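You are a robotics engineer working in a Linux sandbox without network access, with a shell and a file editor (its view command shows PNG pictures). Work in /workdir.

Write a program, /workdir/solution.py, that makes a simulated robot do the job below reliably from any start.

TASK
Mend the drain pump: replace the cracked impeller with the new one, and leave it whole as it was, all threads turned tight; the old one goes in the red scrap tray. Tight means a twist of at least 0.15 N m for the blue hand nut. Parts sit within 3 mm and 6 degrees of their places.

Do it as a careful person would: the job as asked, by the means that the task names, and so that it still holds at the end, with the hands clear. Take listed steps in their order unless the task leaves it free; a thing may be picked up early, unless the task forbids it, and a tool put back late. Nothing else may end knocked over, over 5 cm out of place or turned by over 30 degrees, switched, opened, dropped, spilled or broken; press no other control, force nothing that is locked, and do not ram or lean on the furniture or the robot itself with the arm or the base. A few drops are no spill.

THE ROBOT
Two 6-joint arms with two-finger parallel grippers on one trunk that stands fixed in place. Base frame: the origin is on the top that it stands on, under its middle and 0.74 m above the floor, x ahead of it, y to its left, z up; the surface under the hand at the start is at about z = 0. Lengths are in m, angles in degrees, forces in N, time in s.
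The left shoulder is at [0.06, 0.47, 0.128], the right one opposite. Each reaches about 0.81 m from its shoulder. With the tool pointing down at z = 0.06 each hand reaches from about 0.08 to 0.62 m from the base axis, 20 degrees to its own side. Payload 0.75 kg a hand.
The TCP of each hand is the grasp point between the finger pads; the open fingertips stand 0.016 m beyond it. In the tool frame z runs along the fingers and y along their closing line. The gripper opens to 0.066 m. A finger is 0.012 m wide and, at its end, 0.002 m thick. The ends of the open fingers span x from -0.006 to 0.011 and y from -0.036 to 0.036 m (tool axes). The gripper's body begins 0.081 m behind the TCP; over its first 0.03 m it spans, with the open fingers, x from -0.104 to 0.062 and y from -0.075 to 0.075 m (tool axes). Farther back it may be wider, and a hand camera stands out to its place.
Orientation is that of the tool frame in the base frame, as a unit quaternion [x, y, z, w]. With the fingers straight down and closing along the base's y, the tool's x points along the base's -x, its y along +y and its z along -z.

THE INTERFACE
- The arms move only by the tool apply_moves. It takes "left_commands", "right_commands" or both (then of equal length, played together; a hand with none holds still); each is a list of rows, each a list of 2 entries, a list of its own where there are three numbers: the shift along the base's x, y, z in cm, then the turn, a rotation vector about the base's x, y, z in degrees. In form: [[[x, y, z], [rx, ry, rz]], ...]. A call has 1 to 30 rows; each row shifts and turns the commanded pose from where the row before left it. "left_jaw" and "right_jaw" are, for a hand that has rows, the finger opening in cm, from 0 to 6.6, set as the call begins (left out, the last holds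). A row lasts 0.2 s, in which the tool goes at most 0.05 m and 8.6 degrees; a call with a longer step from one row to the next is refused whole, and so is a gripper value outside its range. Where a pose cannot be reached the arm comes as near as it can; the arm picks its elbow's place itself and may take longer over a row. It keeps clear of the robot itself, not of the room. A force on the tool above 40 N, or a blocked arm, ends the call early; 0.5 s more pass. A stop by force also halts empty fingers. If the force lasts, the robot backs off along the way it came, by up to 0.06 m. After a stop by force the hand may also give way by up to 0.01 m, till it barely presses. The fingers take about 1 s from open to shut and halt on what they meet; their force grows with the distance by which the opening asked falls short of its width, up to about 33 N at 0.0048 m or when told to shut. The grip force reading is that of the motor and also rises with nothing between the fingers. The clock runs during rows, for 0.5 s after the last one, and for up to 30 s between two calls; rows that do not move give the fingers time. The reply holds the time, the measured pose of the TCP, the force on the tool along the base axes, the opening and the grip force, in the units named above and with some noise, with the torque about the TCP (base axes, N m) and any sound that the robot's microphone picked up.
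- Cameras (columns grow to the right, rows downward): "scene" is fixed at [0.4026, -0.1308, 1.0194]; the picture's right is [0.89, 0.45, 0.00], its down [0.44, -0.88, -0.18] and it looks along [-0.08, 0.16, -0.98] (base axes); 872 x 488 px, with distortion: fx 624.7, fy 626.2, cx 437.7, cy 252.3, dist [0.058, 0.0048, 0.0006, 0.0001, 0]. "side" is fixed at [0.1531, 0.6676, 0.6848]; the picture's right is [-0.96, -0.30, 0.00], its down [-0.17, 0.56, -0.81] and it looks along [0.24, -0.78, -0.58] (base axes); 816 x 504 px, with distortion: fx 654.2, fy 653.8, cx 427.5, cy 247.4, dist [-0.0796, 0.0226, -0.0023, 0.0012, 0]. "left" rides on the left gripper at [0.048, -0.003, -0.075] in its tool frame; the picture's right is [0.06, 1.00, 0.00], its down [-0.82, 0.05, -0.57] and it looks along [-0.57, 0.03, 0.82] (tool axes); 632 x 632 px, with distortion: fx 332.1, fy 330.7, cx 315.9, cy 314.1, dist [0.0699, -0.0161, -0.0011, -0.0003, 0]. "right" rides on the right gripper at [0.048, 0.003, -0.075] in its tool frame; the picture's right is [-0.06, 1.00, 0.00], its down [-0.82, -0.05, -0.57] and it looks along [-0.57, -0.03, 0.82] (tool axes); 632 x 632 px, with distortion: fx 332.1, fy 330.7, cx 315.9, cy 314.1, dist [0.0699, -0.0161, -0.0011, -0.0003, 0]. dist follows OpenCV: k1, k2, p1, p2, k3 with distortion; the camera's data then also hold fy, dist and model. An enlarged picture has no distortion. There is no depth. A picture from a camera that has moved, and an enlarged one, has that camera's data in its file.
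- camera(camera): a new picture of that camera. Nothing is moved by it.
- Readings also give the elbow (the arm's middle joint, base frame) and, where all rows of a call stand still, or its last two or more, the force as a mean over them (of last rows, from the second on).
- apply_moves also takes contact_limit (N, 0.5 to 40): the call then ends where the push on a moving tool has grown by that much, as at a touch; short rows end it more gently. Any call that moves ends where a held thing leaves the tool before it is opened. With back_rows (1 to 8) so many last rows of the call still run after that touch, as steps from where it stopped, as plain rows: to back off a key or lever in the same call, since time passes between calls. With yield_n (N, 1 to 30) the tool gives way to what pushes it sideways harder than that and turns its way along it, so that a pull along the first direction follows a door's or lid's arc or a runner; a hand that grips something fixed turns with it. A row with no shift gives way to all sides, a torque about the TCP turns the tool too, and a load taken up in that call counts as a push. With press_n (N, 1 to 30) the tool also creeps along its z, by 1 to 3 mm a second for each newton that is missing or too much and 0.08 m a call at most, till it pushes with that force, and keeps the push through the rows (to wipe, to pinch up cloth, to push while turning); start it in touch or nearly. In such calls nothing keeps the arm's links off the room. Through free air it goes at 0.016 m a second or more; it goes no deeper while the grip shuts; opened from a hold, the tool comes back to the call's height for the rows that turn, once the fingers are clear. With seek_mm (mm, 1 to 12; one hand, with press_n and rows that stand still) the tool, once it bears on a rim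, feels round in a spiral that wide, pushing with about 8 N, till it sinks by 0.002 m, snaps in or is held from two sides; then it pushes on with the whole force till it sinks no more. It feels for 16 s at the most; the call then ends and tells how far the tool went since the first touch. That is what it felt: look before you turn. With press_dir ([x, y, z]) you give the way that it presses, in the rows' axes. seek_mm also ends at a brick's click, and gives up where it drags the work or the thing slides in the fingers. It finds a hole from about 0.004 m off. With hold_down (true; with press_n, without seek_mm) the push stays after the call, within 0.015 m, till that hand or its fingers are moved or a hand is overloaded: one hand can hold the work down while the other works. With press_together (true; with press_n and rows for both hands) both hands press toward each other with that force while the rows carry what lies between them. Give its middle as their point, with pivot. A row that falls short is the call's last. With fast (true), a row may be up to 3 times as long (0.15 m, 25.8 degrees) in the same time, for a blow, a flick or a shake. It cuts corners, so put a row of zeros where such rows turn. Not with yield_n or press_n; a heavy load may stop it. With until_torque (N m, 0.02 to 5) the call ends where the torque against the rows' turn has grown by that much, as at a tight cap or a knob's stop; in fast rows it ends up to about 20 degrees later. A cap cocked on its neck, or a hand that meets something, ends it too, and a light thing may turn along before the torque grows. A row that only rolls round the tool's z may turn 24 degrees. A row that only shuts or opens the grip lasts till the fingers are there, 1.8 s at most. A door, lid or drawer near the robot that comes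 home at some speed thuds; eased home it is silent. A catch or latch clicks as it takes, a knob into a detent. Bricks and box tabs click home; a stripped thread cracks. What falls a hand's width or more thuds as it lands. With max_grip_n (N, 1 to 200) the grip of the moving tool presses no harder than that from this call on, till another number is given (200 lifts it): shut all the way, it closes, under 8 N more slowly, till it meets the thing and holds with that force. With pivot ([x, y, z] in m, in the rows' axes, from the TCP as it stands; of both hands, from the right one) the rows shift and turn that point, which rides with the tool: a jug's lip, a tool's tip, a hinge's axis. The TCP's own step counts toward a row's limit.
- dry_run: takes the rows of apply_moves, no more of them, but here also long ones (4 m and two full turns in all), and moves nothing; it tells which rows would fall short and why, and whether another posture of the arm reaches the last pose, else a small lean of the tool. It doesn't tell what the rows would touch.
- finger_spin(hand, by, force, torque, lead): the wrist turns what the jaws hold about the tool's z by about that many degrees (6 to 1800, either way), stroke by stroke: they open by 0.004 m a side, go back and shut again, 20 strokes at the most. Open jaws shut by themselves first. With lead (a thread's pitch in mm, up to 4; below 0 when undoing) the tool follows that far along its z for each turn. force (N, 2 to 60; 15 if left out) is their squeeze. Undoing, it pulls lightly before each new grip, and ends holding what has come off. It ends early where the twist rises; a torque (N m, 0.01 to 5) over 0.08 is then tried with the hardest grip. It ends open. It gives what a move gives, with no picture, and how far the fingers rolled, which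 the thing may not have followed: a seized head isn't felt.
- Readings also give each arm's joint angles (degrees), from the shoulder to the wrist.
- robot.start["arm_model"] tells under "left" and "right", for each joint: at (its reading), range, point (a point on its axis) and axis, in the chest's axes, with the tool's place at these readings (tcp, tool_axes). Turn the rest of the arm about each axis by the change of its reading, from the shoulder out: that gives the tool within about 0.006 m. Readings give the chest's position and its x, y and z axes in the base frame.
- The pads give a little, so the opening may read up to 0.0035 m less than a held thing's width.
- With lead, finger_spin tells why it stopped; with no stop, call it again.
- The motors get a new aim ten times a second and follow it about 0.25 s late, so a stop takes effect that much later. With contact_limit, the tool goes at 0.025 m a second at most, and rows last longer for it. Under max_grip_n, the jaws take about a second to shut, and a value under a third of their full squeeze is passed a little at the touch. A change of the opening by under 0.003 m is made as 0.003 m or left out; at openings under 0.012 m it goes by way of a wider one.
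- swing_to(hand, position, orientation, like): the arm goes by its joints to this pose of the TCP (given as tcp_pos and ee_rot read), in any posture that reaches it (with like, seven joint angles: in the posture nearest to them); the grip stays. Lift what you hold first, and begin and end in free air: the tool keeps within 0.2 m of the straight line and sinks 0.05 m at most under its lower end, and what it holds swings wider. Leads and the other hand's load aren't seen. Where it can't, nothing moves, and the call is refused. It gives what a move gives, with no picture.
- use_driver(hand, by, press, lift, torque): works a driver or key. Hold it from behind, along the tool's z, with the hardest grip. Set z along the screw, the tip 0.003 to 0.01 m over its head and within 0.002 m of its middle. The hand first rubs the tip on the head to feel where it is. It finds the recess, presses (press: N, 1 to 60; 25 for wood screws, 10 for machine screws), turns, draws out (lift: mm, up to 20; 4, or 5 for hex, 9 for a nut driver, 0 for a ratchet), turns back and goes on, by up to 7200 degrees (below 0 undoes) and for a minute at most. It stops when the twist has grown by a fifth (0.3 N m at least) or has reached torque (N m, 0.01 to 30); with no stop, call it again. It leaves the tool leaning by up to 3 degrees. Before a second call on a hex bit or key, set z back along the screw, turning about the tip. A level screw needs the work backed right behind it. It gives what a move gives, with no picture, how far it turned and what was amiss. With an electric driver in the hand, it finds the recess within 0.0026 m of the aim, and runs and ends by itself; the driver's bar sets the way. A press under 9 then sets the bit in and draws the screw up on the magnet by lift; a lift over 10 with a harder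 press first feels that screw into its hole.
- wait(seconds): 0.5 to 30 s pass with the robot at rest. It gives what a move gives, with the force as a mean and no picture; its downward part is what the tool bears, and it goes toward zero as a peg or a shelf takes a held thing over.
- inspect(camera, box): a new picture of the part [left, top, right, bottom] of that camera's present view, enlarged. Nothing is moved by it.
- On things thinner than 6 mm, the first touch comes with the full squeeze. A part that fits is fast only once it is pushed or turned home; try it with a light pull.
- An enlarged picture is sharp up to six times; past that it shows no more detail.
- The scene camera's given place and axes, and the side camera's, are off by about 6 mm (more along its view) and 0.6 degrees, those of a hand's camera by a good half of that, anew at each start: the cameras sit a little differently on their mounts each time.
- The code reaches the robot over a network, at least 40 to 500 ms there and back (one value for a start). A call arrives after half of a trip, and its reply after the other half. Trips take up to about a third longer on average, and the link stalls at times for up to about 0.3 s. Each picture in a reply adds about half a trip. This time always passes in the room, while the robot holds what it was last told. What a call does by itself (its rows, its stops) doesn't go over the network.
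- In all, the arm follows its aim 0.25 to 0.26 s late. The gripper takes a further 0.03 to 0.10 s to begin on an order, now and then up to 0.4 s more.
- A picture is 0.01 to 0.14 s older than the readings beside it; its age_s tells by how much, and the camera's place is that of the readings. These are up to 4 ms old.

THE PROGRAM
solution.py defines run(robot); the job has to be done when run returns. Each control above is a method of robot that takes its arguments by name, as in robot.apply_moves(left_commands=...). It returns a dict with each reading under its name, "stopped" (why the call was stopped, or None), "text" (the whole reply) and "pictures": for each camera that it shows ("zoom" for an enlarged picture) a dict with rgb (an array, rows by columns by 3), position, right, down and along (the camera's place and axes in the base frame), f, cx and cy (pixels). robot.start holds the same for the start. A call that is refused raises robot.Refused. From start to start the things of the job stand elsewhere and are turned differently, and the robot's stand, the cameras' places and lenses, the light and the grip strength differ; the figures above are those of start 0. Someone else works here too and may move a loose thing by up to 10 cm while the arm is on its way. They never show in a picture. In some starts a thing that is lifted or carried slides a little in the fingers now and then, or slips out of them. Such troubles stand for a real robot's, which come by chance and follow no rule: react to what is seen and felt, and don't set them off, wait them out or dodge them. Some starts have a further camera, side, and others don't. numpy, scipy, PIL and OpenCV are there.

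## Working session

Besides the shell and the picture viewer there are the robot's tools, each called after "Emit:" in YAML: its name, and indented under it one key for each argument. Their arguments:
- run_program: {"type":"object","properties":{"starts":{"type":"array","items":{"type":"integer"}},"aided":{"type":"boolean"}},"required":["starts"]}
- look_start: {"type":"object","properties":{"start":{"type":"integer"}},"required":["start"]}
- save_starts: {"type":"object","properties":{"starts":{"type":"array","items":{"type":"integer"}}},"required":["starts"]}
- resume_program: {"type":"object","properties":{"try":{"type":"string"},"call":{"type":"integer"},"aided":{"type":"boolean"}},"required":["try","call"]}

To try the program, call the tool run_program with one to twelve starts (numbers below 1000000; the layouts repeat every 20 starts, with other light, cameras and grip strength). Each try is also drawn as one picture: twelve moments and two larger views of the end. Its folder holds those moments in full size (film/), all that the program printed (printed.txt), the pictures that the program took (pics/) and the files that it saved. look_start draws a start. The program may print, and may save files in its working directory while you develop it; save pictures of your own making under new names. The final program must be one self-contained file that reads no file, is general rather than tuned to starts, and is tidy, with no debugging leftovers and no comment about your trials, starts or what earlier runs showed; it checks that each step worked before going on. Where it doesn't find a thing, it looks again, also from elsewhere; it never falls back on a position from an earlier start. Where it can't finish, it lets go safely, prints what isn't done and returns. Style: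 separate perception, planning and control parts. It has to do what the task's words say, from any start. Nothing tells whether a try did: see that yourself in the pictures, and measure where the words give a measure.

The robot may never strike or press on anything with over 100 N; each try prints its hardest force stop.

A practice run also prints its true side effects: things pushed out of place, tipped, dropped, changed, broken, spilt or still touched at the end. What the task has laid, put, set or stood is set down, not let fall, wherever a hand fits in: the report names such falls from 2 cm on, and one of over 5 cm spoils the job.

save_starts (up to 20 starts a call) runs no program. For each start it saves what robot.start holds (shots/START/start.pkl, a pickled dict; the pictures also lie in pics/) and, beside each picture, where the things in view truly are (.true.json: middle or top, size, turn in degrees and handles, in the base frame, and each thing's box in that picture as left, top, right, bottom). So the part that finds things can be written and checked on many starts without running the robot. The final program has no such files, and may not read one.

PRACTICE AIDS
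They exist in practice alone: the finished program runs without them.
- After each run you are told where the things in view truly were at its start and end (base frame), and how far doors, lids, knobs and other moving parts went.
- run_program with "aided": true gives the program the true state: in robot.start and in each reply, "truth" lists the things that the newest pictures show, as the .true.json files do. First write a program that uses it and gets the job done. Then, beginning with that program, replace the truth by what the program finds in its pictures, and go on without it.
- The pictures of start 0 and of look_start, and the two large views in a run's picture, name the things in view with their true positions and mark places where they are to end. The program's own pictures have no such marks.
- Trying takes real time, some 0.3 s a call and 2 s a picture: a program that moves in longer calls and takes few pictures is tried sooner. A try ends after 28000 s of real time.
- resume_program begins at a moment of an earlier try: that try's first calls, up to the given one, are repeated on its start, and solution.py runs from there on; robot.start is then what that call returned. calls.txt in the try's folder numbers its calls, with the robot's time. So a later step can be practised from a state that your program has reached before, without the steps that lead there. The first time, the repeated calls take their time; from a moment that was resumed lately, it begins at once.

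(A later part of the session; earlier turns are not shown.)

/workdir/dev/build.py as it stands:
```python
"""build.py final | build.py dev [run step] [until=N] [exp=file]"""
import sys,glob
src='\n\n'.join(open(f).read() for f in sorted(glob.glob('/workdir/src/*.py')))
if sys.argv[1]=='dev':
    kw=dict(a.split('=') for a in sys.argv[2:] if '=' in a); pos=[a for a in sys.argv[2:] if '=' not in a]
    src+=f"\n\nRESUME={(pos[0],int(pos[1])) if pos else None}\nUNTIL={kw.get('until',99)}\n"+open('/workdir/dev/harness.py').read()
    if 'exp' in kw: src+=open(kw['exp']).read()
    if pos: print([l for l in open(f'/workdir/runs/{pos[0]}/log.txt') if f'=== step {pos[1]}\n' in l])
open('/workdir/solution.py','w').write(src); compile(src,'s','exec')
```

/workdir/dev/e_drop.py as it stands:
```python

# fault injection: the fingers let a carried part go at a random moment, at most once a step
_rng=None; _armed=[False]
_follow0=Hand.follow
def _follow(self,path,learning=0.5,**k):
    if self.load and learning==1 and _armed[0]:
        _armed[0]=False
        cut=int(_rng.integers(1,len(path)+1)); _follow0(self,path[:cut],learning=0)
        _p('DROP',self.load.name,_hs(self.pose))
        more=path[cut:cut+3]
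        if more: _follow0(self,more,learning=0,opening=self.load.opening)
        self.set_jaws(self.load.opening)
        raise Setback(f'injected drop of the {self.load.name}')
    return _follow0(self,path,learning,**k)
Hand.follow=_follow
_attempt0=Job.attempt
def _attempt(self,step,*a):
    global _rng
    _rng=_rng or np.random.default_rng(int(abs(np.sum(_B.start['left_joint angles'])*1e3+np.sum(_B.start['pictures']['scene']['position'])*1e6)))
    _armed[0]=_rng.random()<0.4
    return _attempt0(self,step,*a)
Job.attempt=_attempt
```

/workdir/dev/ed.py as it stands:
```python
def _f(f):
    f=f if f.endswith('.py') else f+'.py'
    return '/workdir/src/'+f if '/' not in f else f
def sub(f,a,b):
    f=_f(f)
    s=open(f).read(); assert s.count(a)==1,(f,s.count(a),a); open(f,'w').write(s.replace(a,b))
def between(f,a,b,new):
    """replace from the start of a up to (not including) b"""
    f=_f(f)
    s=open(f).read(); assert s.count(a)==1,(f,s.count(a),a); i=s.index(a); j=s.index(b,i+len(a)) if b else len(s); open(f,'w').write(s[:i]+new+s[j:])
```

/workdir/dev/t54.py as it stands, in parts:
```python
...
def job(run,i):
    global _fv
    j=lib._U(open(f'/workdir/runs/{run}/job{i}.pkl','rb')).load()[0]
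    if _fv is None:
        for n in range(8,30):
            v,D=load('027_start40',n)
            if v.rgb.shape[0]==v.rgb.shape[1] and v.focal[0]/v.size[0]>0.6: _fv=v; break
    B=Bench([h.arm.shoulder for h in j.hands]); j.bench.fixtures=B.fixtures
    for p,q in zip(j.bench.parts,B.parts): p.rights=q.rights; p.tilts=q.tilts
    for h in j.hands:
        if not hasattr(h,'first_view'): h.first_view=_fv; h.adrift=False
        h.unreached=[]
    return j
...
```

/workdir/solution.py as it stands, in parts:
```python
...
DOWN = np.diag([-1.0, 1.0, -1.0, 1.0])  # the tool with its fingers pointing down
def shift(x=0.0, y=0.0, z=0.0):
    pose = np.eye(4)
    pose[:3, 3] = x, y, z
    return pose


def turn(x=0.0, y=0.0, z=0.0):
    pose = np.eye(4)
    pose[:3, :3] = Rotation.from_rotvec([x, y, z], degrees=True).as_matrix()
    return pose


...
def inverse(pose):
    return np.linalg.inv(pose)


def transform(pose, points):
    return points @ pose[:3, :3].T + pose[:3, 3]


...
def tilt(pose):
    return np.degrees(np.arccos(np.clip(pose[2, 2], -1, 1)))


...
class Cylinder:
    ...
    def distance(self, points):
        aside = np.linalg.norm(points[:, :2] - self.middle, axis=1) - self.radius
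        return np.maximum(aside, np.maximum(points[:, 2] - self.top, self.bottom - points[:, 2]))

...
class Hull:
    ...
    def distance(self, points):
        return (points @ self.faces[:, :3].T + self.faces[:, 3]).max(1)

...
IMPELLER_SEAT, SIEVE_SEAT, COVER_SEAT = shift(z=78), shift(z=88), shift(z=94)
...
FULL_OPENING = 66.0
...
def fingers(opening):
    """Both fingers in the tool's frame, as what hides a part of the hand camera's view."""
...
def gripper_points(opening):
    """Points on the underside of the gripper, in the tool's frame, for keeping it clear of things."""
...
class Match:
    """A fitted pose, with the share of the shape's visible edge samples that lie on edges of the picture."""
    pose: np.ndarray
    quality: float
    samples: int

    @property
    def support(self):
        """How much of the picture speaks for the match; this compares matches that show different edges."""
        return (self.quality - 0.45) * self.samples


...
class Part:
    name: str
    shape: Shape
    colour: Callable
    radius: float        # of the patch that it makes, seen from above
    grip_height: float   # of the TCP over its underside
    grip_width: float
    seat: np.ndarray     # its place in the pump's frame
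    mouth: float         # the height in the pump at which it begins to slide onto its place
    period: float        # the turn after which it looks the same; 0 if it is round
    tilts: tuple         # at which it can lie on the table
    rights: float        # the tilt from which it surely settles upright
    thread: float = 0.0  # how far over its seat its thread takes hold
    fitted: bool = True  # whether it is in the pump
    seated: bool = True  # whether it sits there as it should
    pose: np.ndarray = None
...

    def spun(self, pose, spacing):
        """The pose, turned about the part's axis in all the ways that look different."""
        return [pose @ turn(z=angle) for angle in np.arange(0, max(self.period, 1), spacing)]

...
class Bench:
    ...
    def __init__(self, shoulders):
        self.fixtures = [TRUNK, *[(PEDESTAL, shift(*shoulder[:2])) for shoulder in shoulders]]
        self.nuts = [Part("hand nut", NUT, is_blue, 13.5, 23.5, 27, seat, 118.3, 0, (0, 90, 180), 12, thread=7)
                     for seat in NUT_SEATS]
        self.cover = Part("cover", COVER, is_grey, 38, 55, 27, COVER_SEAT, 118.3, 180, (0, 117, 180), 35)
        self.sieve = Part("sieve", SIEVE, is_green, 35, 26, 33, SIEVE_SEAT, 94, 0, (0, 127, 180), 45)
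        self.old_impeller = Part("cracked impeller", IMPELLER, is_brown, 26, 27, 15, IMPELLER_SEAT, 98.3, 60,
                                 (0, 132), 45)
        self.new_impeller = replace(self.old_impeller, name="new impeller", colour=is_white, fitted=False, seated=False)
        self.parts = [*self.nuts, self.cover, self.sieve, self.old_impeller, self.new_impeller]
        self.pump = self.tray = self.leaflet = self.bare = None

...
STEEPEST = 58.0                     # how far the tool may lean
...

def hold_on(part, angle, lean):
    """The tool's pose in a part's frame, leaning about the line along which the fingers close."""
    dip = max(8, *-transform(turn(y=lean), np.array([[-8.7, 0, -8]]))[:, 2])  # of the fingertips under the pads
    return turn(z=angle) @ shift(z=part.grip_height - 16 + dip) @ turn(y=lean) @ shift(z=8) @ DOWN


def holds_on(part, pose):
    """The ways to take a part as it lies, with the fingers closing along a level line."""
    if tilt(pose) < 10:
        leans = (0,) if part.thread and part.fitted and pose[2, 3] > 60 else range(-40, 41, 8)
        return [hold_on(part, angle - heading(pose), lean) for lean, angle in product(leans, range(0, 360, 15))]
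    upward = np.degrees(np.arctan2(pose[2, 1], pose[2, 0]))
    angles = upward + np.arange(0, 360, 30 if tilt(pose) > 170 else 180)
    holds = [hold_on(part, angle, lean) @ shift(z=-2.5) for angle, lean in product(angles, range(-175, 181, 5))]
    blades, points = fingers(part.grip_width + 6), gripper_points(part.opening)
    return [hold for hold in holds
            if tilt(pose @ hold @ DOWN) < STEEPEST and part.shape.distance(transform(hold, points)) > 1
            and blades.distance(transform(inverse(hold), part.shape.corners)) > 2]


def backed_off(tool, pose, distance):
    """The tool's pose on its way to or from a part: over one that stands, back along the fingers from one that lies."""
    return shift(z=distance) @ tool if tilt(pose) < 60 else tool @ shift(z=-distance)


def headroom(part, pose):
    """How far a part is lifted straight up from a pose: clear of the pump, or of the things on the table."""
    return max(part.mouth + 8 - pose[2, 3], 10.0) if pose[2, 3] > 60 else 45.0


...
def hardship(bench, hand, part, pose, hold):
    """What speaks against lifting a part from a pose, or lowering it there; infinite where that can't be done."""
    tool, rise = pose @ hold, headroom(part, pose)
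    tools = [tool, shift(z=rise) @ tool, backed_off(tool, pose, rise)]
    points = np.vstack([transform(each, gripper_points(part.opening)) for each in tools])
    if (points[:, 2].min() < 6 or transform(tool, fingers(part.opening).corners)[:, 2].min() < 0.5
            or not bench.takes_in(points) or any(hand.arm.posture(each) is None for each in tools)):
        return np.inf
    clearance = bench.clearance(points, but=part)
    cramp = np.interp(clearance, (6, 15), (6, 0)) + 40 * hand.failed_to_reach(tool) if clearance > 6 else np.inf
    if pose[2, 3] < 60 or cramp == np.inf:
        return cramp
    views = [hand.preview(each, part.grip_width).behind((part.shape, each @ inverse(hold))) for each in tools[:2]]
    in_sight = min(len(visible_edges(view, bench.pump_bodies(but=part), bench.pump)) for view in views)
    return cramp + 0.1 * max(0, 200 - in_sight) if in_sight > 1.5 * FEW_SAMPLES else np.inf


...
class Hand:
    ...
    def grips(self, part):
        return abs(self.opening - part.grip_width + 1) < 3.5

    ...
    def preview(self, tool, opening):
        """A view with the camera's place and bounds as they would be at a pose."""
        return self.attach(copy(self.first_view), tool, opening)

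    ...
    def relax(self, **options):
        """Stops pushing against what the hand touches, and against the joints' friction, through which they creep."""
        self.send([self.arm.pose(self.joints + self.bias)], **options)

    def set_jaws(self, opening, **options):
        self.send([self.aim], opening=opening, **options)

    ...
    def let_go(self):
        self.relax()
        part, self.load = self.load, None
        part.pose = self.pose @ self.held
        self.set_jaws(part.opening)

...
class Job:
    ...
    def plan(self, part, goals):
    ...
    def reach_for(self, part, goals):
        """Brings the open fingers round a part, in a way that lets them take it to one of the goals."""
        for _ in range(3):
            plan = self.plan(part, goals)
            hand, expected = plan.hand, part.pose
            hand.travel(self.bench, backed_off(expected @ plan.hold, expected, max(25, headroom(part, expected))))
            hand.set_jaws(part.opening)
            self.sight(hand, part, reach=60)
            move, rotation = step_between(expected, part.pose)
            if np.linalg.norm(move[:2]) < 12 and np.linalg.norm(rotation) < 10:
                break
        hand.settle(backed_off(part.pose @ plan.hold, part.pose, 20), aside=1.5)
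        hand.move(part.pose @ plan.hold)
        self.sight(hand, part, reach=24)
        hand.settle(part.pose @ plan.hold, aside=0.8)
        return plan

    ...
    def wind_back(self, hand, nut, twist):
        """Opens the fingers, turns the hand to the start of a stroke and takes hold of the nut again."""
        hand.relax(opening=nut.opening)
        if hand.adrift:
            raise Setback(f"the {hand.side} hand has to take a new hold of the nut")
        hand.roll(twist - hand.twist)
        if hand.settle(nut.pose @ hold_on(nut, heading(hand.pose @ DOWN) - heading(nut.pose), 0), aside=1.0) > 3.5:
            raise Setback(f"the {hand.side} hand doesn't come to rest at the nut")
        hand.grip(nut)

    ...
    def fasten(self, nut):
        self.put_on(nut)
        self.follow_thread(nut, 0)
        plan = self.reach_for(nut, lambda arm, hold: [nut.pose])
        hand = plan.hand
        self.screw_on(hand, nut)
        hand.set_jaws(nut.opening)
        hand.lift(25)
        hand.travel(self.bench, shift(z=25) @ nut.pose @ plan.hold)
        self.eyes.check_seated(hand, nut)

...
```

```bash
cd /workdir && grep -n 'grip_width\|\.opening\b' src/*.py | grep -v 'hand.opening\|self.opening' | cut -c1-170; cat > /tmp/p9.py <<'E'
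from ed import *
sub('34_parts','''    grip_width: float
''','''    widths: tuple        # at which it is gripped: round its neck, and across its disc if the fingers span that
''')
sub('34_parts','''    @property
    def opening(self):
        return self.grip_width + 16

''','')
sub('34_parts','''    def spun(self, pose, spacing):''','''    def is_spanned(self, hold):
        """Whether the fingers close across its disc, as they do when they come from its side or from below."""
        return len(self.widths) > 1 and tilt(hold @ DOWN) > 62

    def width(self, hold=DOWN):
        return self.widths[1] if self.is_spanned(hold) else self.widths[0]

    def opening(self, hold=DOWN):
        return min(self.width(hold) + 16, FULL_OPENING)

    def spun(self, pose, spacing):''')
sub('34_parts','13.5, 23.5, 27, seat','13.5, 23.5, (27,), seat')
sub('34_parts','38, 55, 27, COVER_SEAT','38, 55, (27,), COVER_SEAT')
sub('34_parts','35, 26, 33, SIEVE_SEAT','35, 26, (33,), SIEVE_SEAT')
sub('34_parts','26, 27, 15, IMPELLER_SEAT','26, 27, (15, 53), IMPELLER_SEAT')
between('40_planning','def hold_on(part, angle, lean):','def holds_on(','''def hold_on(part, angle, lean):
    """The tool's pose in a part's frame, leaning about the line along which the fingers close."""
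    if part.is_spanned(turn(y=lean) @ DOWN):
        return turn(z=angle) @ shift(z=1.4) @ turn(y=lean) @ DOWN @ shift(x=-3, z=-8)
    dip = max(8, *-transform(turn(y=lean), np.array([[-8.7, 0, -8]]))[:, 2])  # of the fingertips under the pads
    return turn(z=angle) @ shift(z=part.grip_height - 16 + dip) @ turn(y=lean) @ shift(z=8) @ DOWN


''')
between('40_planning','    blades, points = fingers(part.grip_width + 6)','def backed_off(','''    return [hold for hold in holds if tilt(pose @ hold @ DOWN) < STEEPEST
            and part.shape.distance(transform(hold, gripper_points(part.opening(hold)))) > 1
            and fingers(part.width(hold) + 6).distance(transform(inverse(hold), part.shape.corners)) > 2]


''')
sub('40_planning','    tool, rise = pose @ hold, headroom(part, pose)\n','    tool, rise, opening = pose @ hold, headroom(part, pose), part.opening(hold)\n')
sub('40_planning','transform(each, gripper_points(part.opening))','transform(each, gripper_points(opening))')
sub('40_planning','transform(tool, fingers(part.opening).corners)','transform(tool, fingers(opening).corners)')
sub('40_planning','hand.preview(each, part.grip_width)','hand.preview(each, part.width(hold))')
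sub('50_control','return abs(self.opening - part.grip_width + 1) < 3.5','return any(abs(self.opening - width + 1) < 3.5 for width in part.widths)')
sub('50_control','self.set_jaws(part.opening)','self.set_jaws(part.opening(inverse(self.held)))')
sub('60_job','hand.set_jaws(part.opening)','hand.set_jaws(part.opening(plan.hold))')
sub('60_job','hand.relax(opening=nut.opening)','hand.relax(opening=nut.opening())')
sub('60_job','hand.set_jaws(nut.opening)','hand.set_jaws(nut.opening())')
sub('/workdir/dev/t54.py','p.rights=q.rights;','p.rights=q.rights; p.widths=q.widths;')
E
PYTHONPATH=dev python3 /tmp/p9.py; sed -i 's/self.load.opening/self.load.opening(inverse(self.held))/g' dev/e_drop.py; sed -i 's/part\.opening\b/part.opening(hold)/g' dev/t58.py; grep -n 'grip_width\|\.opening\b[^(]' src/*.py | grep -v 'hand.opening\|self.opening'; python3 dev/build.py final; awk 'length>120' solution.py; sed -i 's/^CASES=.*/CASES=[(9,0,"on"),(8,2,"on"),(7,3,"on"),(5,4,"scrap"),(6,5,"on")]/' dev/t58.py; time python3 dev/t58.py 0 100 > /tmp/t58.txt; grep -E '^(cracked|new)' /tmp/t58.txt | cut -c1-110; grep -vE '^(cracked|new)' /tmp/t58.txt | grep -E 'NONE|nudge' | cut -c1-110
```

```text
src/34_parts.py:17:    grip_width: float
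src/34_parts.py:30:        return self.grip_width + 16
src/40_planning.py:107:    blades, points = fingers(part.grip_width + 6), gripper_points(part.opening)
src/40_planning.py:144:    points = np.vstack([transform(each, gripper_points(part.opening)) for each in tools])
src/40_planning.py:145:    if (points[:, 2].min() < 6 or transform(tool, fingers(part.opening).corners)[:, 2].min() < 0.5
src/40_planning.py:152:    views = [hand.preview(each, part.grip_width).behind((part.shape, each @ inverse(hold))) for each in tools[:2]]
src/50_control.py:227:        self.set_jaws(part.opening)
src/60_job.py:231:            hand.set_jaws(part.opening)
src/60_job.py:332:        hand.relax(opening=nut.opening)
src/60_job.py:427:        hand.set_jaws(nut.opening)
cracked  132   3 76 [218  76] gap4 l17>17@132 l47>40@45 r0>0 3s
cracked  132   8 75 [224 297] gap29 l42>45@45 r0>0 1s
cracked  132  13 76 [358  26] gap16 l33>33@132 l37>50@45 r0>0 4s
cracked  132  18 76 [ 52 -46] gap7 NONE lobst10 robst10 4s
cracked  132  23 42 [ 391 -109] gap74 r2>2@132 r42>45@45 r0>0 3s
cracked  132  28 69 [ 291 -144] gap20 nudger180/0 nudger180/0 r32>55@45 r0>0 6s
cracked  132  33 76 [425 -60] gap37 r3>3@132 r47>40@45 r0>0 3s
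cracked  132  38 57 [217  -2] gap7 r52>35@45 r0>0 1s
cracked  132  43 65 [189 149] gap30 l37>50@45 r0>0 2s
cracked  132  48 54 [317 -34] gap73 r52>35@45 r0>0 1s
cracked  132  53 75 [304 172] gap21 nudgel-150/30 l2>2@132 r37>50@45 r0>0 5s
cracked  132  58 65 [427 265] gap28 l32>55@45 r0>0 1s
cracked  132  63 63 [331 183] gap9 nudgel-60/30 NONE lobst10 robst10 15s
cracked  132  68 63 [147 -14] gap15 l7>7@132 r52>35@45 r0>0 5s
cracked  132  73 76 [256 166] gap21 l23>23@132 l37>50@45 r0>0 3s
cracked  132  78 75 [87 35] gap36 r37>50@45 r0>0 1s
cracked  132  83 75 [328 189] gap27 l18>18@132 l42>45@45 r0>0 3s
cracked  132  88 65 [206 -79] gap4 r2>2@132 r47>40@45 r0>0 3s
cracked  132  93 79 [130 138] gap12 l32>55@45 r0>0 1s
cracked  132  98 58 [537 189] gap7 NONE lobst10 robst10 5s
new impe 132   4 75 [409 -12] gap15 NONE lobst10 robst10 6s
new impe 132   9 63 [182  41] gap29 r32>55@45 r24>24 1s
new impe 132  14 54 [139 -14] gap25 r52>35@45 l16>16 2s
new impe 132  19 65 [252 -12] gap19 r42>45@45 l16>16 1s
new impe 132  24 58 [212  35] gap12 r37>50@45 l16>16 2s
new impe 132  29 79 [125  70] gap4 l2>2@132 r47>40@45 l8>8 3s
new impe 132  34 42 [295 295] gap53 l47>40@45 l0>0 1s
new impe 132  39 79 [323 -79] gap74 r2>2@132 r42>45@45 l8>8 3s
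new impe 132  44 69 [175 158] gap27 l13>13@132 r42>45@45 l16>16 3s
new impe 132  49 42 [147 172] gap18 l47>40@45 l0>0 1s
new impe 132  54 58 [480 181] gap7 l7>7@132 l47>40@45 l0>0 3s
new impe 132  59 75 [508 198] gap13 l47>40@45 l0>0 1s
new impe 132  64 65 [433 155] gap27 l52>35@45 l0>0 1s
new impe 132  69 42 [389 -62] gap52 r52>35@45 r16>16 1s
new impe 132  74 54 [116 -33] gap50 r52>35@45 l16>16 2s
new impe 132  79 54 [ 58 -11] gap6 NONE llift3 lobst7 rlift1 robst7 rpost2 10s
new impe 132  84 69 [ 268 -140] gap26 r3>3@132 r42>45@45 l16>16 3s
new impe 132  89 76 [ 244 -169] gap43 r32>55@45 r8>8 1s
new impe 132  94 42 [278 182] gap31 l38>38@132 l47>40@45 l0>0 4s
new impe 132  99 79 [102  88] gap8 l3>3@132 r32>55@45 l0>0 4s
cover    117   1 63 [157 180] gap37 nudgel-120/0 nudgel90/0 nudgel-90/0 nudgel90/0 nudgel-90/0 nudgel90/0 15s
cover    117   6 63 [207 179] gap17 nudgel-120/0 nudgel120/0 nudgel-90/0 nudgel90/0 nudgel-90/0 nudgel90/0 17s
cover    117  11 54 [ 64 116] gap13 nudgel-60/15 nudgel-60/15 r37>45@35 l24>24 4s
cover    117  21 58 [534  64] gap13 nudger120/45 nudgel-90/0 nudger90/45 nudgel-90/0 nudger90/45 nudgel-90/0 1
cover    117  26 76 [383 112] gap18 NONE lobst7 robst7 2s
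cover    117  31 65 [380  62] gap5 NONE lobst7 robst7 4s
cover    117  36 58 [457  -3] gap11 nudger90/15 nudgel-90/0 nudger90/15 nudgel-90/0 nudger90/15 nudgel-90/0 17
cover    117  41 69 [416 267] gap32 nudgel60/0 nudgel120/45 nudgel120/0 l37>45@35 l0>0 4s
cover    117  46 65 [ 64 107] gap38 nudgel0/45 r32>32@117 l42>40@35 l0>0 7s
cover    117  56 58 [362 281] gap55 nudgel30/0 l32>50@35 l0>0 3s
cover    117  61 63 [400  99] gap40 nudgel-90/30 nudger90/15 nudgel-90/30 nudger90/15 nudgel-90/30 nudger90/15
cover    117  66 79 [355 -41] gap20 nudger60/15 NONE lobst7 robst7 9s
cover    117  76 65 [ 176 -113] gap28 nudger30/0 r32>32@117 l42>40@35 l0>0 6s
cover    117  81 42 [384  14] gap6 NONE lobst7 robst7 6s
cover    117  91 75 [ 441 -189] gap15 nudger150/0 nudger150/0 nudger180/15 nudger-30/15 nudger180/0 l32>50@35 
cover    117  96 76 [ 193 -121] gap35 nudger120/0 nudgel-60/0 nudger120/0 nudgel-60/0 nudger120/0 nudgel-60/0 
hand nut  90  10 75 [374 -46] gap21 NONE lobst24 robst24 7s
hand nut  90  60 54 [233 128] gap8 NONE lobst24 robst24 8s
hand nut  90  80 79 [357 121] gap5 NONE lobst24 robst24 7s
sieve    127   2 76 [317 -72] gap18 nudger-120/30 nudger180/0 nudger-150/0 r42>40@45 l8>8 5s
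sieve    127  22 75 [425 116] gap23 NONE lobst4 robst4 4s
sieve    127  27 42 [373 127] gap8 NONE lobst4 robst4 4s
sieve    127  32 76 [ 384 -128] gap24 nudger150/15 nudger-150/0 r47>35@45 r16>16 3s
sieve    127  37 54 [ 55 145] gap56 nudgel-60/0 NONE lobst4 robst4 6s
sieve    127  47 42 [64 92] gap13 nudgel-30/15 nudgel-90/0 nudgel-120/0 l42>40@45 l0>0 3s
sieve    127  52 79 [202 109] gap11 NONE lobst4 robst4 4s
sieve    127  57 42 [368 -87] gap51 nudger-120/15 nudger30/15 nudger-150/0 nudger30/15 nudger-150/0 nudger30/1
sieve    127  67 75 [252  35] gap8 nudgel120/45 nudgel-90/0 nudgel60/15 nudgel-120/30 nudgel60/15 nudgel-120/3
sieve    127  72 79 [145  96] gap25 nudgel-60/15 r42>40@45 l8>8 2s
sieve    127  87 69 [262 -77] gap60 nudger-150/0 r42>40@45 l16>16 1s
sieve    127  92 63 [316 187] gap7 NONE lobst4 robst4 3s
sieve    127  97 54 [171   7] gap7 nudgel180/45 nudger90/15 NONE lobst4 robst4 13s
real	3m35.773s
user	7m0.856s
sys	0m2.738s
```

```bash
cd /workdir; ls; ls src dev; wc -l src/*; ls runs | tail -5
```

```text
__pycache__
dev
pics
runs
shots
solution.py
src
start0
v
dev:
Ts.pkl
__pycache__
build.py
cases.py
ctl.py
ctx.py
drops.py
e_drop.py
e_lay.py
e_reach.py
e_roll.py
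e_screw.py
e_swing.py
e_tip.py
e_torque.py
e_trunk.py
ed.py
fit.py
harness.py
ins.py
kin.py
lay.py
lib.py
models.py
mont.py
plot.py
qs.py
see.py
sol_035.py
src_025
src_027
src_033
src_035
t1.py
t10.py
t11.py
t2.py
t20.py
t21.py
t22.py
t3.py
t30.py
t31.py
t32.py
t33.py
t34.py
t35.py
t4.py
t40.py
t41.py
t42.py
t43.py
t44.py
t45.py
t46.py
t5.py
t50.py
t51.py
t52.py
t53.py
t54.py
t55.py
t56.py
t57.py
t58.py
t59.py
t6.py
t7.py
t70.py
t71.py
t72.py
t8.py
t9.py

src:
10_geometry.py
20_shapes.py
30_perception.py
32_finding.py
34_parts.py
40_planning.py
50_control.py
60_job.py
  103 src/10_geometry.py
  219 src/20_shapes.py
  191 src/30_perception.py
  105 src/32_finding.py
  224 src/34_parts.py
  285 src/40_planning.py
  238 src/50_control.py
  486 src/60_job.py
 1851 total
042_start94
043_start88
043_start91
043_start94
043_start97
```

```bash
cd /workdir; cat src/60_job.py
```

```text
# ======================================================================================
# Control: looking at the bench
# ======================================================================================

class Surveyor:
    """Keeps what is known of the bench, and of the hands' true poses, up to date."""

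    def __init__(self, link, bench, hands):
        self.link, self.bench, self.hands = link, bench, hands
        self.scene_error = np.eye(4)

    def stand_clear(self, but=None):
        for hand in self.hands:
            if hand is not but or hand.adrift:
                hand.rest(self.bench)

    def look_at_scene(self):
        self.stand_clear()
        view = self.link.look("scene")
        view.camera = self.scene_error @ view.camera
        return view

    def overviews(self):
        """Wide views of the bench: from the fixed cameras, then from the hands' cameras at several places."""
        yield self.look_at_scene()
        if "side" in self.link.start["pictures"]:
            yield self.link.look("side")
        for hand, side in zip(self.hands, SIDES):
            for x, y, angle in ((170, 170, 0), (300, 230, -90), (300, 150, 170)):
                tool = shift(x, side * y, 300) @ turn(z=side * angle) @ DOWN
                if self.bench.clearance(transform(tool, OPEN_GRIPPER)) > 25:
                    self.stand_clear(but=hand)
                    hand.travel(self.bench, tool)
                    yield hand.look(WIDE_VIEW)

    def find(self, name, finder):
        for view in self.overviews():
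            found = finder(view)
            if found is not None:
                return found
        raise Setback(f"the {name} is nowhere to be seen")

    def look_from_near(self, hand, place, height):
        tool = lookout(self.bench, hand.arm, place, height)
        if tool is None:
            raise Setback(f"the {hand.side} hand can't get near enough to look")
        self.stand_clear(but=hand)
        hand.travel(self.bench, tool)
        return hand.look(WIDE_VIEW)

    def nearest_hand(self, place):
        return min(self.hands, key=lambda hand: hand.arm.stretch(place @ DOWN))

    def calibrate(self, hand):
        """Finds out how the camera sits on the hand, against whichever part of the table shows the fingers best."""
        for aside in (0, 100, 200):
            hand.travel(self.bench, shift(y=-aside * np.sign(hand.arm.shoulder[1])) @ hand.resting_pose)
            eye = calibrate_eye(hand.look(WIDE_VIEW), hand.opening)
            if eye is not None:
                hand.eye, hand.resting = eye, aside == 0
                return
        raise Setback(f"the {hand.side} fingers don't show clearly")

    def survey(self):
        """Finds the pump and all else. From then on, the true frame is that of the hand nearest to the pump."""
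        bench, self.scene_error = self.bench, np.eye(4)
        for hand in self.hands:
            self.calibrate(hand)
        bench.leaflet = find_leaflet(self.look_at_scene())
        from_afar = self.find("pump", find_pump)
        bench.place_pump(from_afar)
        hand = self.nearest_hand(from_afar)
        view = self.look_from_near(hand, from_afar, 195)
        match = right_way_round(view, match_pump(view, CLOSED_PUMP, from_afar))
        if match.quality < FAIR:
            raise Setback("the pump doesn't show clearly")
        upright = turn(z=heading(match.pose) + wrap(heading(from_afar) - heading(match.pose), 180))
        tool = upright @ inverse(match.pose) @ view.tool
        bench.place_pump(shift(*(view.tool - tool)[:2, 3]) @ upright)
        hand.correct(view, shift(*bench.pump[:2, 3]) @ tool)
        self.scene_error = shift(*(bench.pump - from_afar)[:2, 3])
        self.take_stock()
        self.search_for(bench.new_impeller, on_pump=False)

    def take_stock(self):
        """Looks where the tray stands and where the table is bare, since loose things may have been moved."""
        bench, view = self.bench, self.look_at_scene()
        bench.bare = bare_table([view, *[hand.look(WIDE_VIEW) for hand in self.hands]])
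        bench.tray, bench.leaflet = find_tray(view), find_leaflet(view) or bench.leaflet
        if bench.tray is None:
            bench.tray = self.find("scrap tray", find_tray)

    def align(self, hand):
        """Corrects the hand's pose by a look at the pump from a safe height."""
        self.correct_by_pump(hand, self.look_from_near(hand, self.bench.pump, 195))

    def make_ready(self, hand):
        self.stand_clear(but=hand)
        if not hand.aligned:
            self.align(hand)

    def correct_by_pump(self, hand, view, screens=(), but=None):
        match = match_pump(view.behind(*screens), self.bench.pump_bodies(but), self.bench.pump)
        if match.quality < FAIR or match.samples < FEW_SAMPLES:
            raise Setback("the pump doesn't show clearly")
        hand.correct(view, self.bench.pump @ inverse(match.pose) @ view.tool)
        return view

    def take_bearings(self, hand):
        """Corrects the hand's pose, and that of what it holds, by a look at the pump from close by."""
        view = hand.look()
        if hand.load and not self.check_load(hand, view):
            raise Setback(f"the {hand.load.name} doesn't show clearly in the fingers")
        self.correct_by_pump(hand, view, [(hand.load.shape, view.tool @ hand.held)] if hand.load else [])

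    def check_load(self, hand, view):
        """Sees how the held part lies in the fingers, and tells whether it showed."""
        part = hand.load
        if not hand.grips(part):
            raise Setback(f"the {part.name} isn't in the hand")
        match = match_held(view.behind(*self.bench.bodies()), part, hand.held)
        if match.quality > 0.45:
            hand.held = part.nearest(match.pose, hand.held)
        return match.quality > 0.45

    def spot(self, hand, part, reach):
        """Finds a loose part near where it is expected in the hand's view."""
        match = match_part(hand.look().behind(*self.bench.bodies(but=part)), part, reach)
        if not part.take_pose(match):
            part.lose()
            raise Setback(f"the {part.name} isn't where it was")

    def check_seated(self, hand, part, rise=0.0):
        """Makes sure that a part sits in the pump, no higher than by `rise` over its seat."""
        view = self.correct_by_pump(hand, hand.look(), [(part.shape, part.pose)], but=part)
        match = match_fitted(view.behind(*self.bench.bodies(but=part)), part, self.bench.pump)
        if match.quality < 0.45:
            part.lose()
            raise Setback(f"the {part.name} isn't in the pump")
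        part.pose = part.nearest(match.pose, part.pose)
        part.seated = part.pose[2, 3] - part.seat[2, 3] < rise + 3 and tilt(part.pose) < 4
        if not part.seated:
            raise Setback(f"the {part.name} doesn't sit on its place")

    def search_for(self, part, on_pump=True):
        """Looks for patches of a part's colour and at each of them from near, and looks into the pump."""
        for count, overview in enumerate(self.overviews()):
            if any(self.finds_at(part, place) for place in stray_places(overview, self.bench, part)[:3]):
                return
            if count == 0 and on_pump and self.finds_on_pump(part):
                return
        raise Setback(f"the {part.name} is nowhere to be seen")

    def finds_at(self, part, place):
        hand = self.nearest_hand(place)
        if hand.arm.stretch(place @ DOWN) > hand.arm.reach + 60 or lookout(self.bench, hand.arm, place, 110) is None:
            return False
        self.make_ready(hand)
        view = self.look_from_near(hand, place, 110).behind(*self.bench.bodies(but=part))
        places = [near for near in stray_places(view, self.bench, part) if apart(near, place) < 100]
        return part.take_pose(match_stray(view, self.bench, part, places[:2] or [place]))

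    def finds_on_pump(self, part):
        pump, hand = self.bench.pump, self.nearest_hand(self.bench.pump)
        view = self.correct_by_pump(hand, self.look_from_near(hand, pump, part.mouth + part.grip_height + 40))
        view = view.behind(*self.bench.bodies(but=part))
        places = [shift(z=100) @ place for place in patches(view, part.colour, part.radius, 100 + part.middle[2])]
        places = [place for place in places if apart(place, pump) < 90][:3]
        match = best_supported(match_fallen_back(view, part, pump), match_stray(view, self.bench, part, places))
        if not part.take_pose(match):
            return False
        part.fitted = apart(part.pose, pump @ part.seat) < 2.5 and tilt(part.pose) < 5
        return True


# ======================================================================================
# Control: the job
# ======================================================================================

FIRM_LEAN = 25.0   # a part that is held at a greater lean swivels in the fingers when it is pushed home
STROKE_RISE = 0.9  # how far a nut travels in one full stroke of the wrist
TIGHT = 0.30       # N m as read: the 0.15 N m asked for, the wrist's friction and a margin


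class Job:
    def __init__(self, robot):
        link = Link(robot)
        self.hands = [Hand(link, "left"), Hand(link, "right")]
        self.bench = Bench([hand.arm.shoulder for hand in self.hands])
        self.eyes = Surveyor(link, self.bench, self.hands)

    # ---- picking up

    def plan(self, part, goals):
        if part.pose is None:
            self.eyes.search_for(part)
        plan = plan_transfer(self.bench, self.hands, part, goals)
        if plan is None:
            if part.pose[2, 3] < 60:
                self.nudge(part)
            part.lose()
            raise Setback(f"no hand could take the {part.name} to its place from where it lay")
        self.eyes.make_ready(plan.hand)
        return plan

    def nudge(self, part):
        """Pushes a part a little way over the table, if there is room for that."""
        stroke = plan_nudge(self.bench, self.hands, part)
        if stroke is not None:
            hand, start, end = stroke
            self.eyes.make_ready(hand)
            hand.travel(self.bench, shift(z=60) @ start)
            hand.set_jaws(part.radius)
            hand.settle(shift(z=60) @ start, aside=1.5)
            if not hand.creep(start, step=9, force=10, lag=12):
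                hand.move(end, stride=5, learning=0)
            hand.lift(60)

    def sight(self, hand, part, reach):
        if part.fitted:
            self.eyes.take_bearings(hand)
        else:
            self.eyes.spot(hand, part, reach)

    def reach_for(self, part, goals):
        """Brings the open fingers round a part, in a way that lets them take it to one of the goals."""
        for _ in range(3):
            plan = self.plan(part, goals)
            hand, expected = plan.hand, part.pose
            hand.travel(self.bench, backed_off(expected @ plan.hold, expected, max(25, headroom(part, expected))))
            hand.set_jaws(part.opening(plan.hold))
            self.sight(hand, part, reach=60)
            move, rotation = step_between(expected, part.pose)
            if np.linalg.norm(move[:2]) < 12 and np.linalg.norm(rotation) < 10:
                break
        hand.settle(backed_off(part.pose @ plan.hold, part.pose, 20), aside=1.5)
        hand.move(part.pose @ plan.hold)
        self.sight(hand, part, reach=24)
        hand.settle(part.pose @ plan.hold, aside=0.8)
        return plan

    def pick_up(self, part, plan):
        hand = plan.hand
        if part.thread and part.fitted:
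            self.unscrew(hand, part)
        else:
            hand.grip(part)
        held = centred(part.nearest(inverse(hand.pose) @ part.pose, inverse(plan.hold)))
        lifted, step = shift(z=headroom(part, part.pose)) @ part.pose, 7 if part.pose[2, 3] > 60 else 50
        part.lose()
        target = placed(hand.pose, (lifted @ inverse(held))[:3, 3])
        if hand.creep(target, step, force=30, lag=min(15, 0.8 * (target - hand.pose)[2, 3] + 1)):
            raise Setback(f"the {part.name} doesn't come away")
        hand.load, hand.held = part, held
        self.eyes.check_load(hand, hand.look())

    def fetch(self, part, goals):
        """Picks a part up so that it can be taken to a goal, and returns the hand that holds it and that goal."""
        for _ in range(4):
            plan = self.reach_for(part, goals)
            self.pick_up(part, plan)
            if not plan.is_stopover:
                return plan.hand, plan.goal
            self.set_down(plan.hand, plan.goal)
        raise Setback(f"the {part.name} can't be laid so that a hand can take it to its place")

    # ---- putting down

    def set_down(self, hand, goal):
        """Lowers the held part until the table bears it, and lets go."""
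        part = hand.load
        hand.travel(self.bench, shift(z=45) @ goal @ inverse(hand.held))
        is_known = self.eyes.check_load(hand, hand.look())
        tool = goal @ inverse(hand.held)
        if is_known and hand.creep(shift(z=10) @ tool, step=9, force=10, lag=14):
            raise Setback(f"something is in the way of the {part.name}")
        fingertips = transform(tool, fingers(hand.opening).corners)[:, 2].min()
        if not hand.creep(shift(z=-15 - fingertips) @ tool, step=3, force=8):
            raise Setback(f"the {part.name} doesn't meet the table")
        hand.let_go()
        part.pose = levelled(part.pose) if is_known and tilt(goal) < 5 else None
        hand.move(backed_off(hand.pose, goal, 45))
        if part.pose is None:
            self.eyes.search_for(part)
        else:
            self.eyes.spot(hand, part, reach=24)

    def hover(self, hand, above):
        """Brings the held part exactly to a pose over the pump."""
        for _ in range(4):
            self.eyes.take_bearings(hand)
            if tilt(hand.held @ DOWN) > FIRM_LEAN + 12:
                raise Setback(f"the {hand.load.name} has swivelled in the fingers")
            move, rotation = step_between(hand.pose @ hand.held, above)
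            if np.linalg.norm(move[:2]) < 0.6 and abs(move[2]) < 2 and np.linalg.norm(rotation[:2]) < 1.5:
                return
            hand.settle(above @ inverse(hand.held), aside=0.4)

    def feel_in(self, hand, goal):
        """Lowers the held part, sliding it toward its place where it bears on a rim. Tells whether it went in."""
        tool = goal @ inverse(hand.held)
        for _ in range(4):
            hand.creep(shift(z=-10) @ tool, step=3.5, force=14, lag=7)
            self.eyes.take_bearings(hand)
            miss = step_between(hand.pose @ hand.held, goal)[0]
            if -miss[2] < (5 if hand.load.thread else 2.4):
                return True
            if tilt(hand.pose @ hand.held) > 6:
                break
            hand.relax()
            tool = shift(*(hand.pose - tool)[:2, 3] + miss[:2] + unit(miss[:2])) @ tool
            hand.move(shift(z=hand.pose[2, 3] - tool[2, 3] - 1) @ tool, learning=0)
        return False

    def insert(self, hand, goal):
        """Slides the held part onto its place in the pump."""
        part = hand.load
        above = shift(z=part.mouth + 3 - goal[2, 3]) @ goal
        hand.travel(self.bench, shift(z=12) @ above @ inverse(hand.held))
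        for _ in range(5):
            self.hover(hand, above)
            if self.feel_in(hand, goal):
                return
            hand.relax()
            hand.move(above @ inverse(hand.held))
        raise Setback(f"the {part.name} doesn't go onto its place")

    # ---- the nuts

    def wind_back(self, hand, nut, twist):
        """Opens the fingers, turns the hand to the start of a stroke and takes hold of the nut again."""
        hand.relax(opening=nut.opening())
        if hand.adrift:
            raise Setback(f"the {hand.side} hand has to take a new hold of the nut")
        hand.roll(twist - hand.twist)
        if hand.settle(nut.pose @ hold_on(nut, heading(hand.pose @ DOWN) - heading(nut.pose), 0), aside=1.0) > 3.5:
            raise Setback(f"the {hand.side} hand doesn't come to rest at the nut")
        hand.grip(nut)

    def follow_thread(self, nut, rise):
        seat = self.bench.pump @ nut.seat
        nut.pose = shift(z=np.clip(nut.pose[2, 3] + rise - seat[2, 3], 0, nut.thread)) @ seat

    def follows_pull(self, hand, nut):
        """Whether the nut in the fingers is off its thread."""
        before = hand.pose[2, 3]
        hand.lift(5, learning=0)
        if hand.pose[2, 3] - before > 2 and hand.reading("contact_force")[2] > -10:
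            self.follow_thread(nut, nut.thread)
            nut.pose = shift(z=hand.pose[2, 3] - before) @ nut.pose
            return True
        hand.relax()
        return False

    def unscrew(self, hand, nut):
        """Turns a nut stroke by stroke, until it follows a light pull."""
        if not nut.seated:
            hand.grip(nut)
            if self.follows_pull(hand, nut):
                return
        for _ in range(14):
            self.wind_back(hand, nut, -ROLL_LIMIT)
            hand.roll(ROLL_LIMIT - hand.twist, rise=STROKE_RISE)
            self.follow_thread(nut, STROKE_RISE)
            if self.follows_pull(hand, nut):
                return
        raise Setback("a nut doesn't come off")

    def screw_on(self, hand, nut):
        """Turns a nut stroke by stroke, and in small steps at the end, until the wrist reads a tight twist."""
        for _ in range(14):
            self.follow_thread(nut, -STROKE_RISE)
            self.wind_back(hand, nut, ROLL_LIMIT)
            hand.lift(-2, learning=0)
            hand.roll(-ROLL_LIMIT - hand.twist, rise=-STROKE_RISE, rate=8, until_torque=0.12)
            for _ in range(24):
                if hand.twist < 5 - ROLL_LIMIT:
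                    break
                hand.roll(-3)
                if hand.reading("wrist_torque")[2] >= TIGHT:
                    hand.relax()
                    return
            hand.relax()
        nut.seated = False
        raise Setback("a nut doesn't come tight")

    # ---- the steps; each may be called again after a setback

    def take_off(self, part):
        self.eyes.take_stock()
        if part.pose is None:
            self.eyes.search_for(part)
        if part.pose[2, 3] > 60:
            spots = {hand.arm: free_spots(self.bench, [hand.arm], part, heading(part.pose)) for hand in self.hands}
            self.set_down(*self.fetch(part, lambda arm, hold: spots[arm]))

    def scrap(self, part):
        self.eyes.take_stock()
        if part.pose is None:
            self.eyes.search_for(part)
        if not self.bench.in_tray(part):
            floor = self.bench.tray @ shift(z=TRAY_FLOOR)
            self.set_down(*self.fetch(part, lambda arm, hold: [floor @ way for way in WAYS]))
            self.eyes.take_stock()
        if not self.bench.in_tray(part):
            part.lose()
            raise Setback(f"the {part.name} isn't in the tray")

    def put_on(self, part):
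        if part.seated:
            return
        seat = self.bench.pump @ shift(z=part.thread) @ part.seat
        goals = [seat @ turn(z=angle) for angle in range(0, 360, 15 if part.thread else part.period or 360)]
        hand, goal = self.fetch(part, lambda arm, hold: goals if tilt(hold @ DOWN) < FIRM_LEAN else [])
        self.insert(hand, goal)
        hand.let_go()
        part.fitted = True
        hand.lift(20)
        self.eyes.check_seated(hand, part, rise=part.thread)

    def fasten(self, nut):
        self.put_on(nut)
        self.follow_thread(nut, 0)
        plan = self.reach_for(nut, lambda arm, hold: [nut.pose])
        hand = plan.hand
        self.screw_on(hand, nut)
        hand.set_jaws(nut.opening())
        hand.lift(25)
        hand.travel(self.bench, shift(z=25) @ nut.pose @ plan.hold)
        self.eyes.check_seated(hand, nut)

    def steps(self):
        bench = self.bench
        return [("find the pump and the parts", self.eyes.survey, ()),
                *[(f"take the {part.name} off", self.take_off, (part,))
                  for part in (*bench.nuts, bench.cover, bench.sieve)],
                ("put the cracked impeller in the tray", self.scrap, (bench.old_impeller,)),
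                *[(f"fit the {part.name}", self.put_on, (part,))
                  for part in (bench.new_impeller, bench.sieve, bench.cover)],
                *[("screw the hand nut on", self.fasten, (nut,)) for nut in bench.nuts],
                ("take the hands away", self.eyes.stand_clear, ())]

    # ---- setbacks

    def free_hands(self):
        """Lifts the hands away from the work, and sets down what they still hold."""
        for hand in self.hands:
            hand.aligned = False
            if not hand.resting:
                hand.relax()
                if not (hand.load and hand.grips(hand.load)):
                    hand.load = None
                    hand.set_jaws(max(hand.opening, 43))
                hand.lift(30)
        self.eyes.stand_clear()
        for hand in self.hands:
            if hand.load:
                self.eyes.take_stock()
                place = place_to_leave(self.bench, hand)
                if place is None:
                    raise Setback(f"there is no room to set the {hand.load.name} down")
                self.set_down(hand, place)

    def attempt(self, step, *arguments):
        """Carries a step out, anew after each setback. Tells whether it worked."""
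        for setbacks in range(8):
            try:
                if setbacks:
                    self.free_hands()
                step(*arguments)
                return True
            except Setback as setback:
                print(f"Setback: {setback}.")
        return False


def run(robot):
    job = Job(robot)
    steps = job.steps()
    for done, (_, step, arguments) in enumerate(steps):
        if not job.attempt(step, *arguments):
            job.attempt(job.free_hands)
            job.attempt(job.eyes.stand_clear)
            print("Not done: " + "; ".join(name for name, _, _ in steps[done:]) + ".")
            return
    print("The pump is mended.")
```

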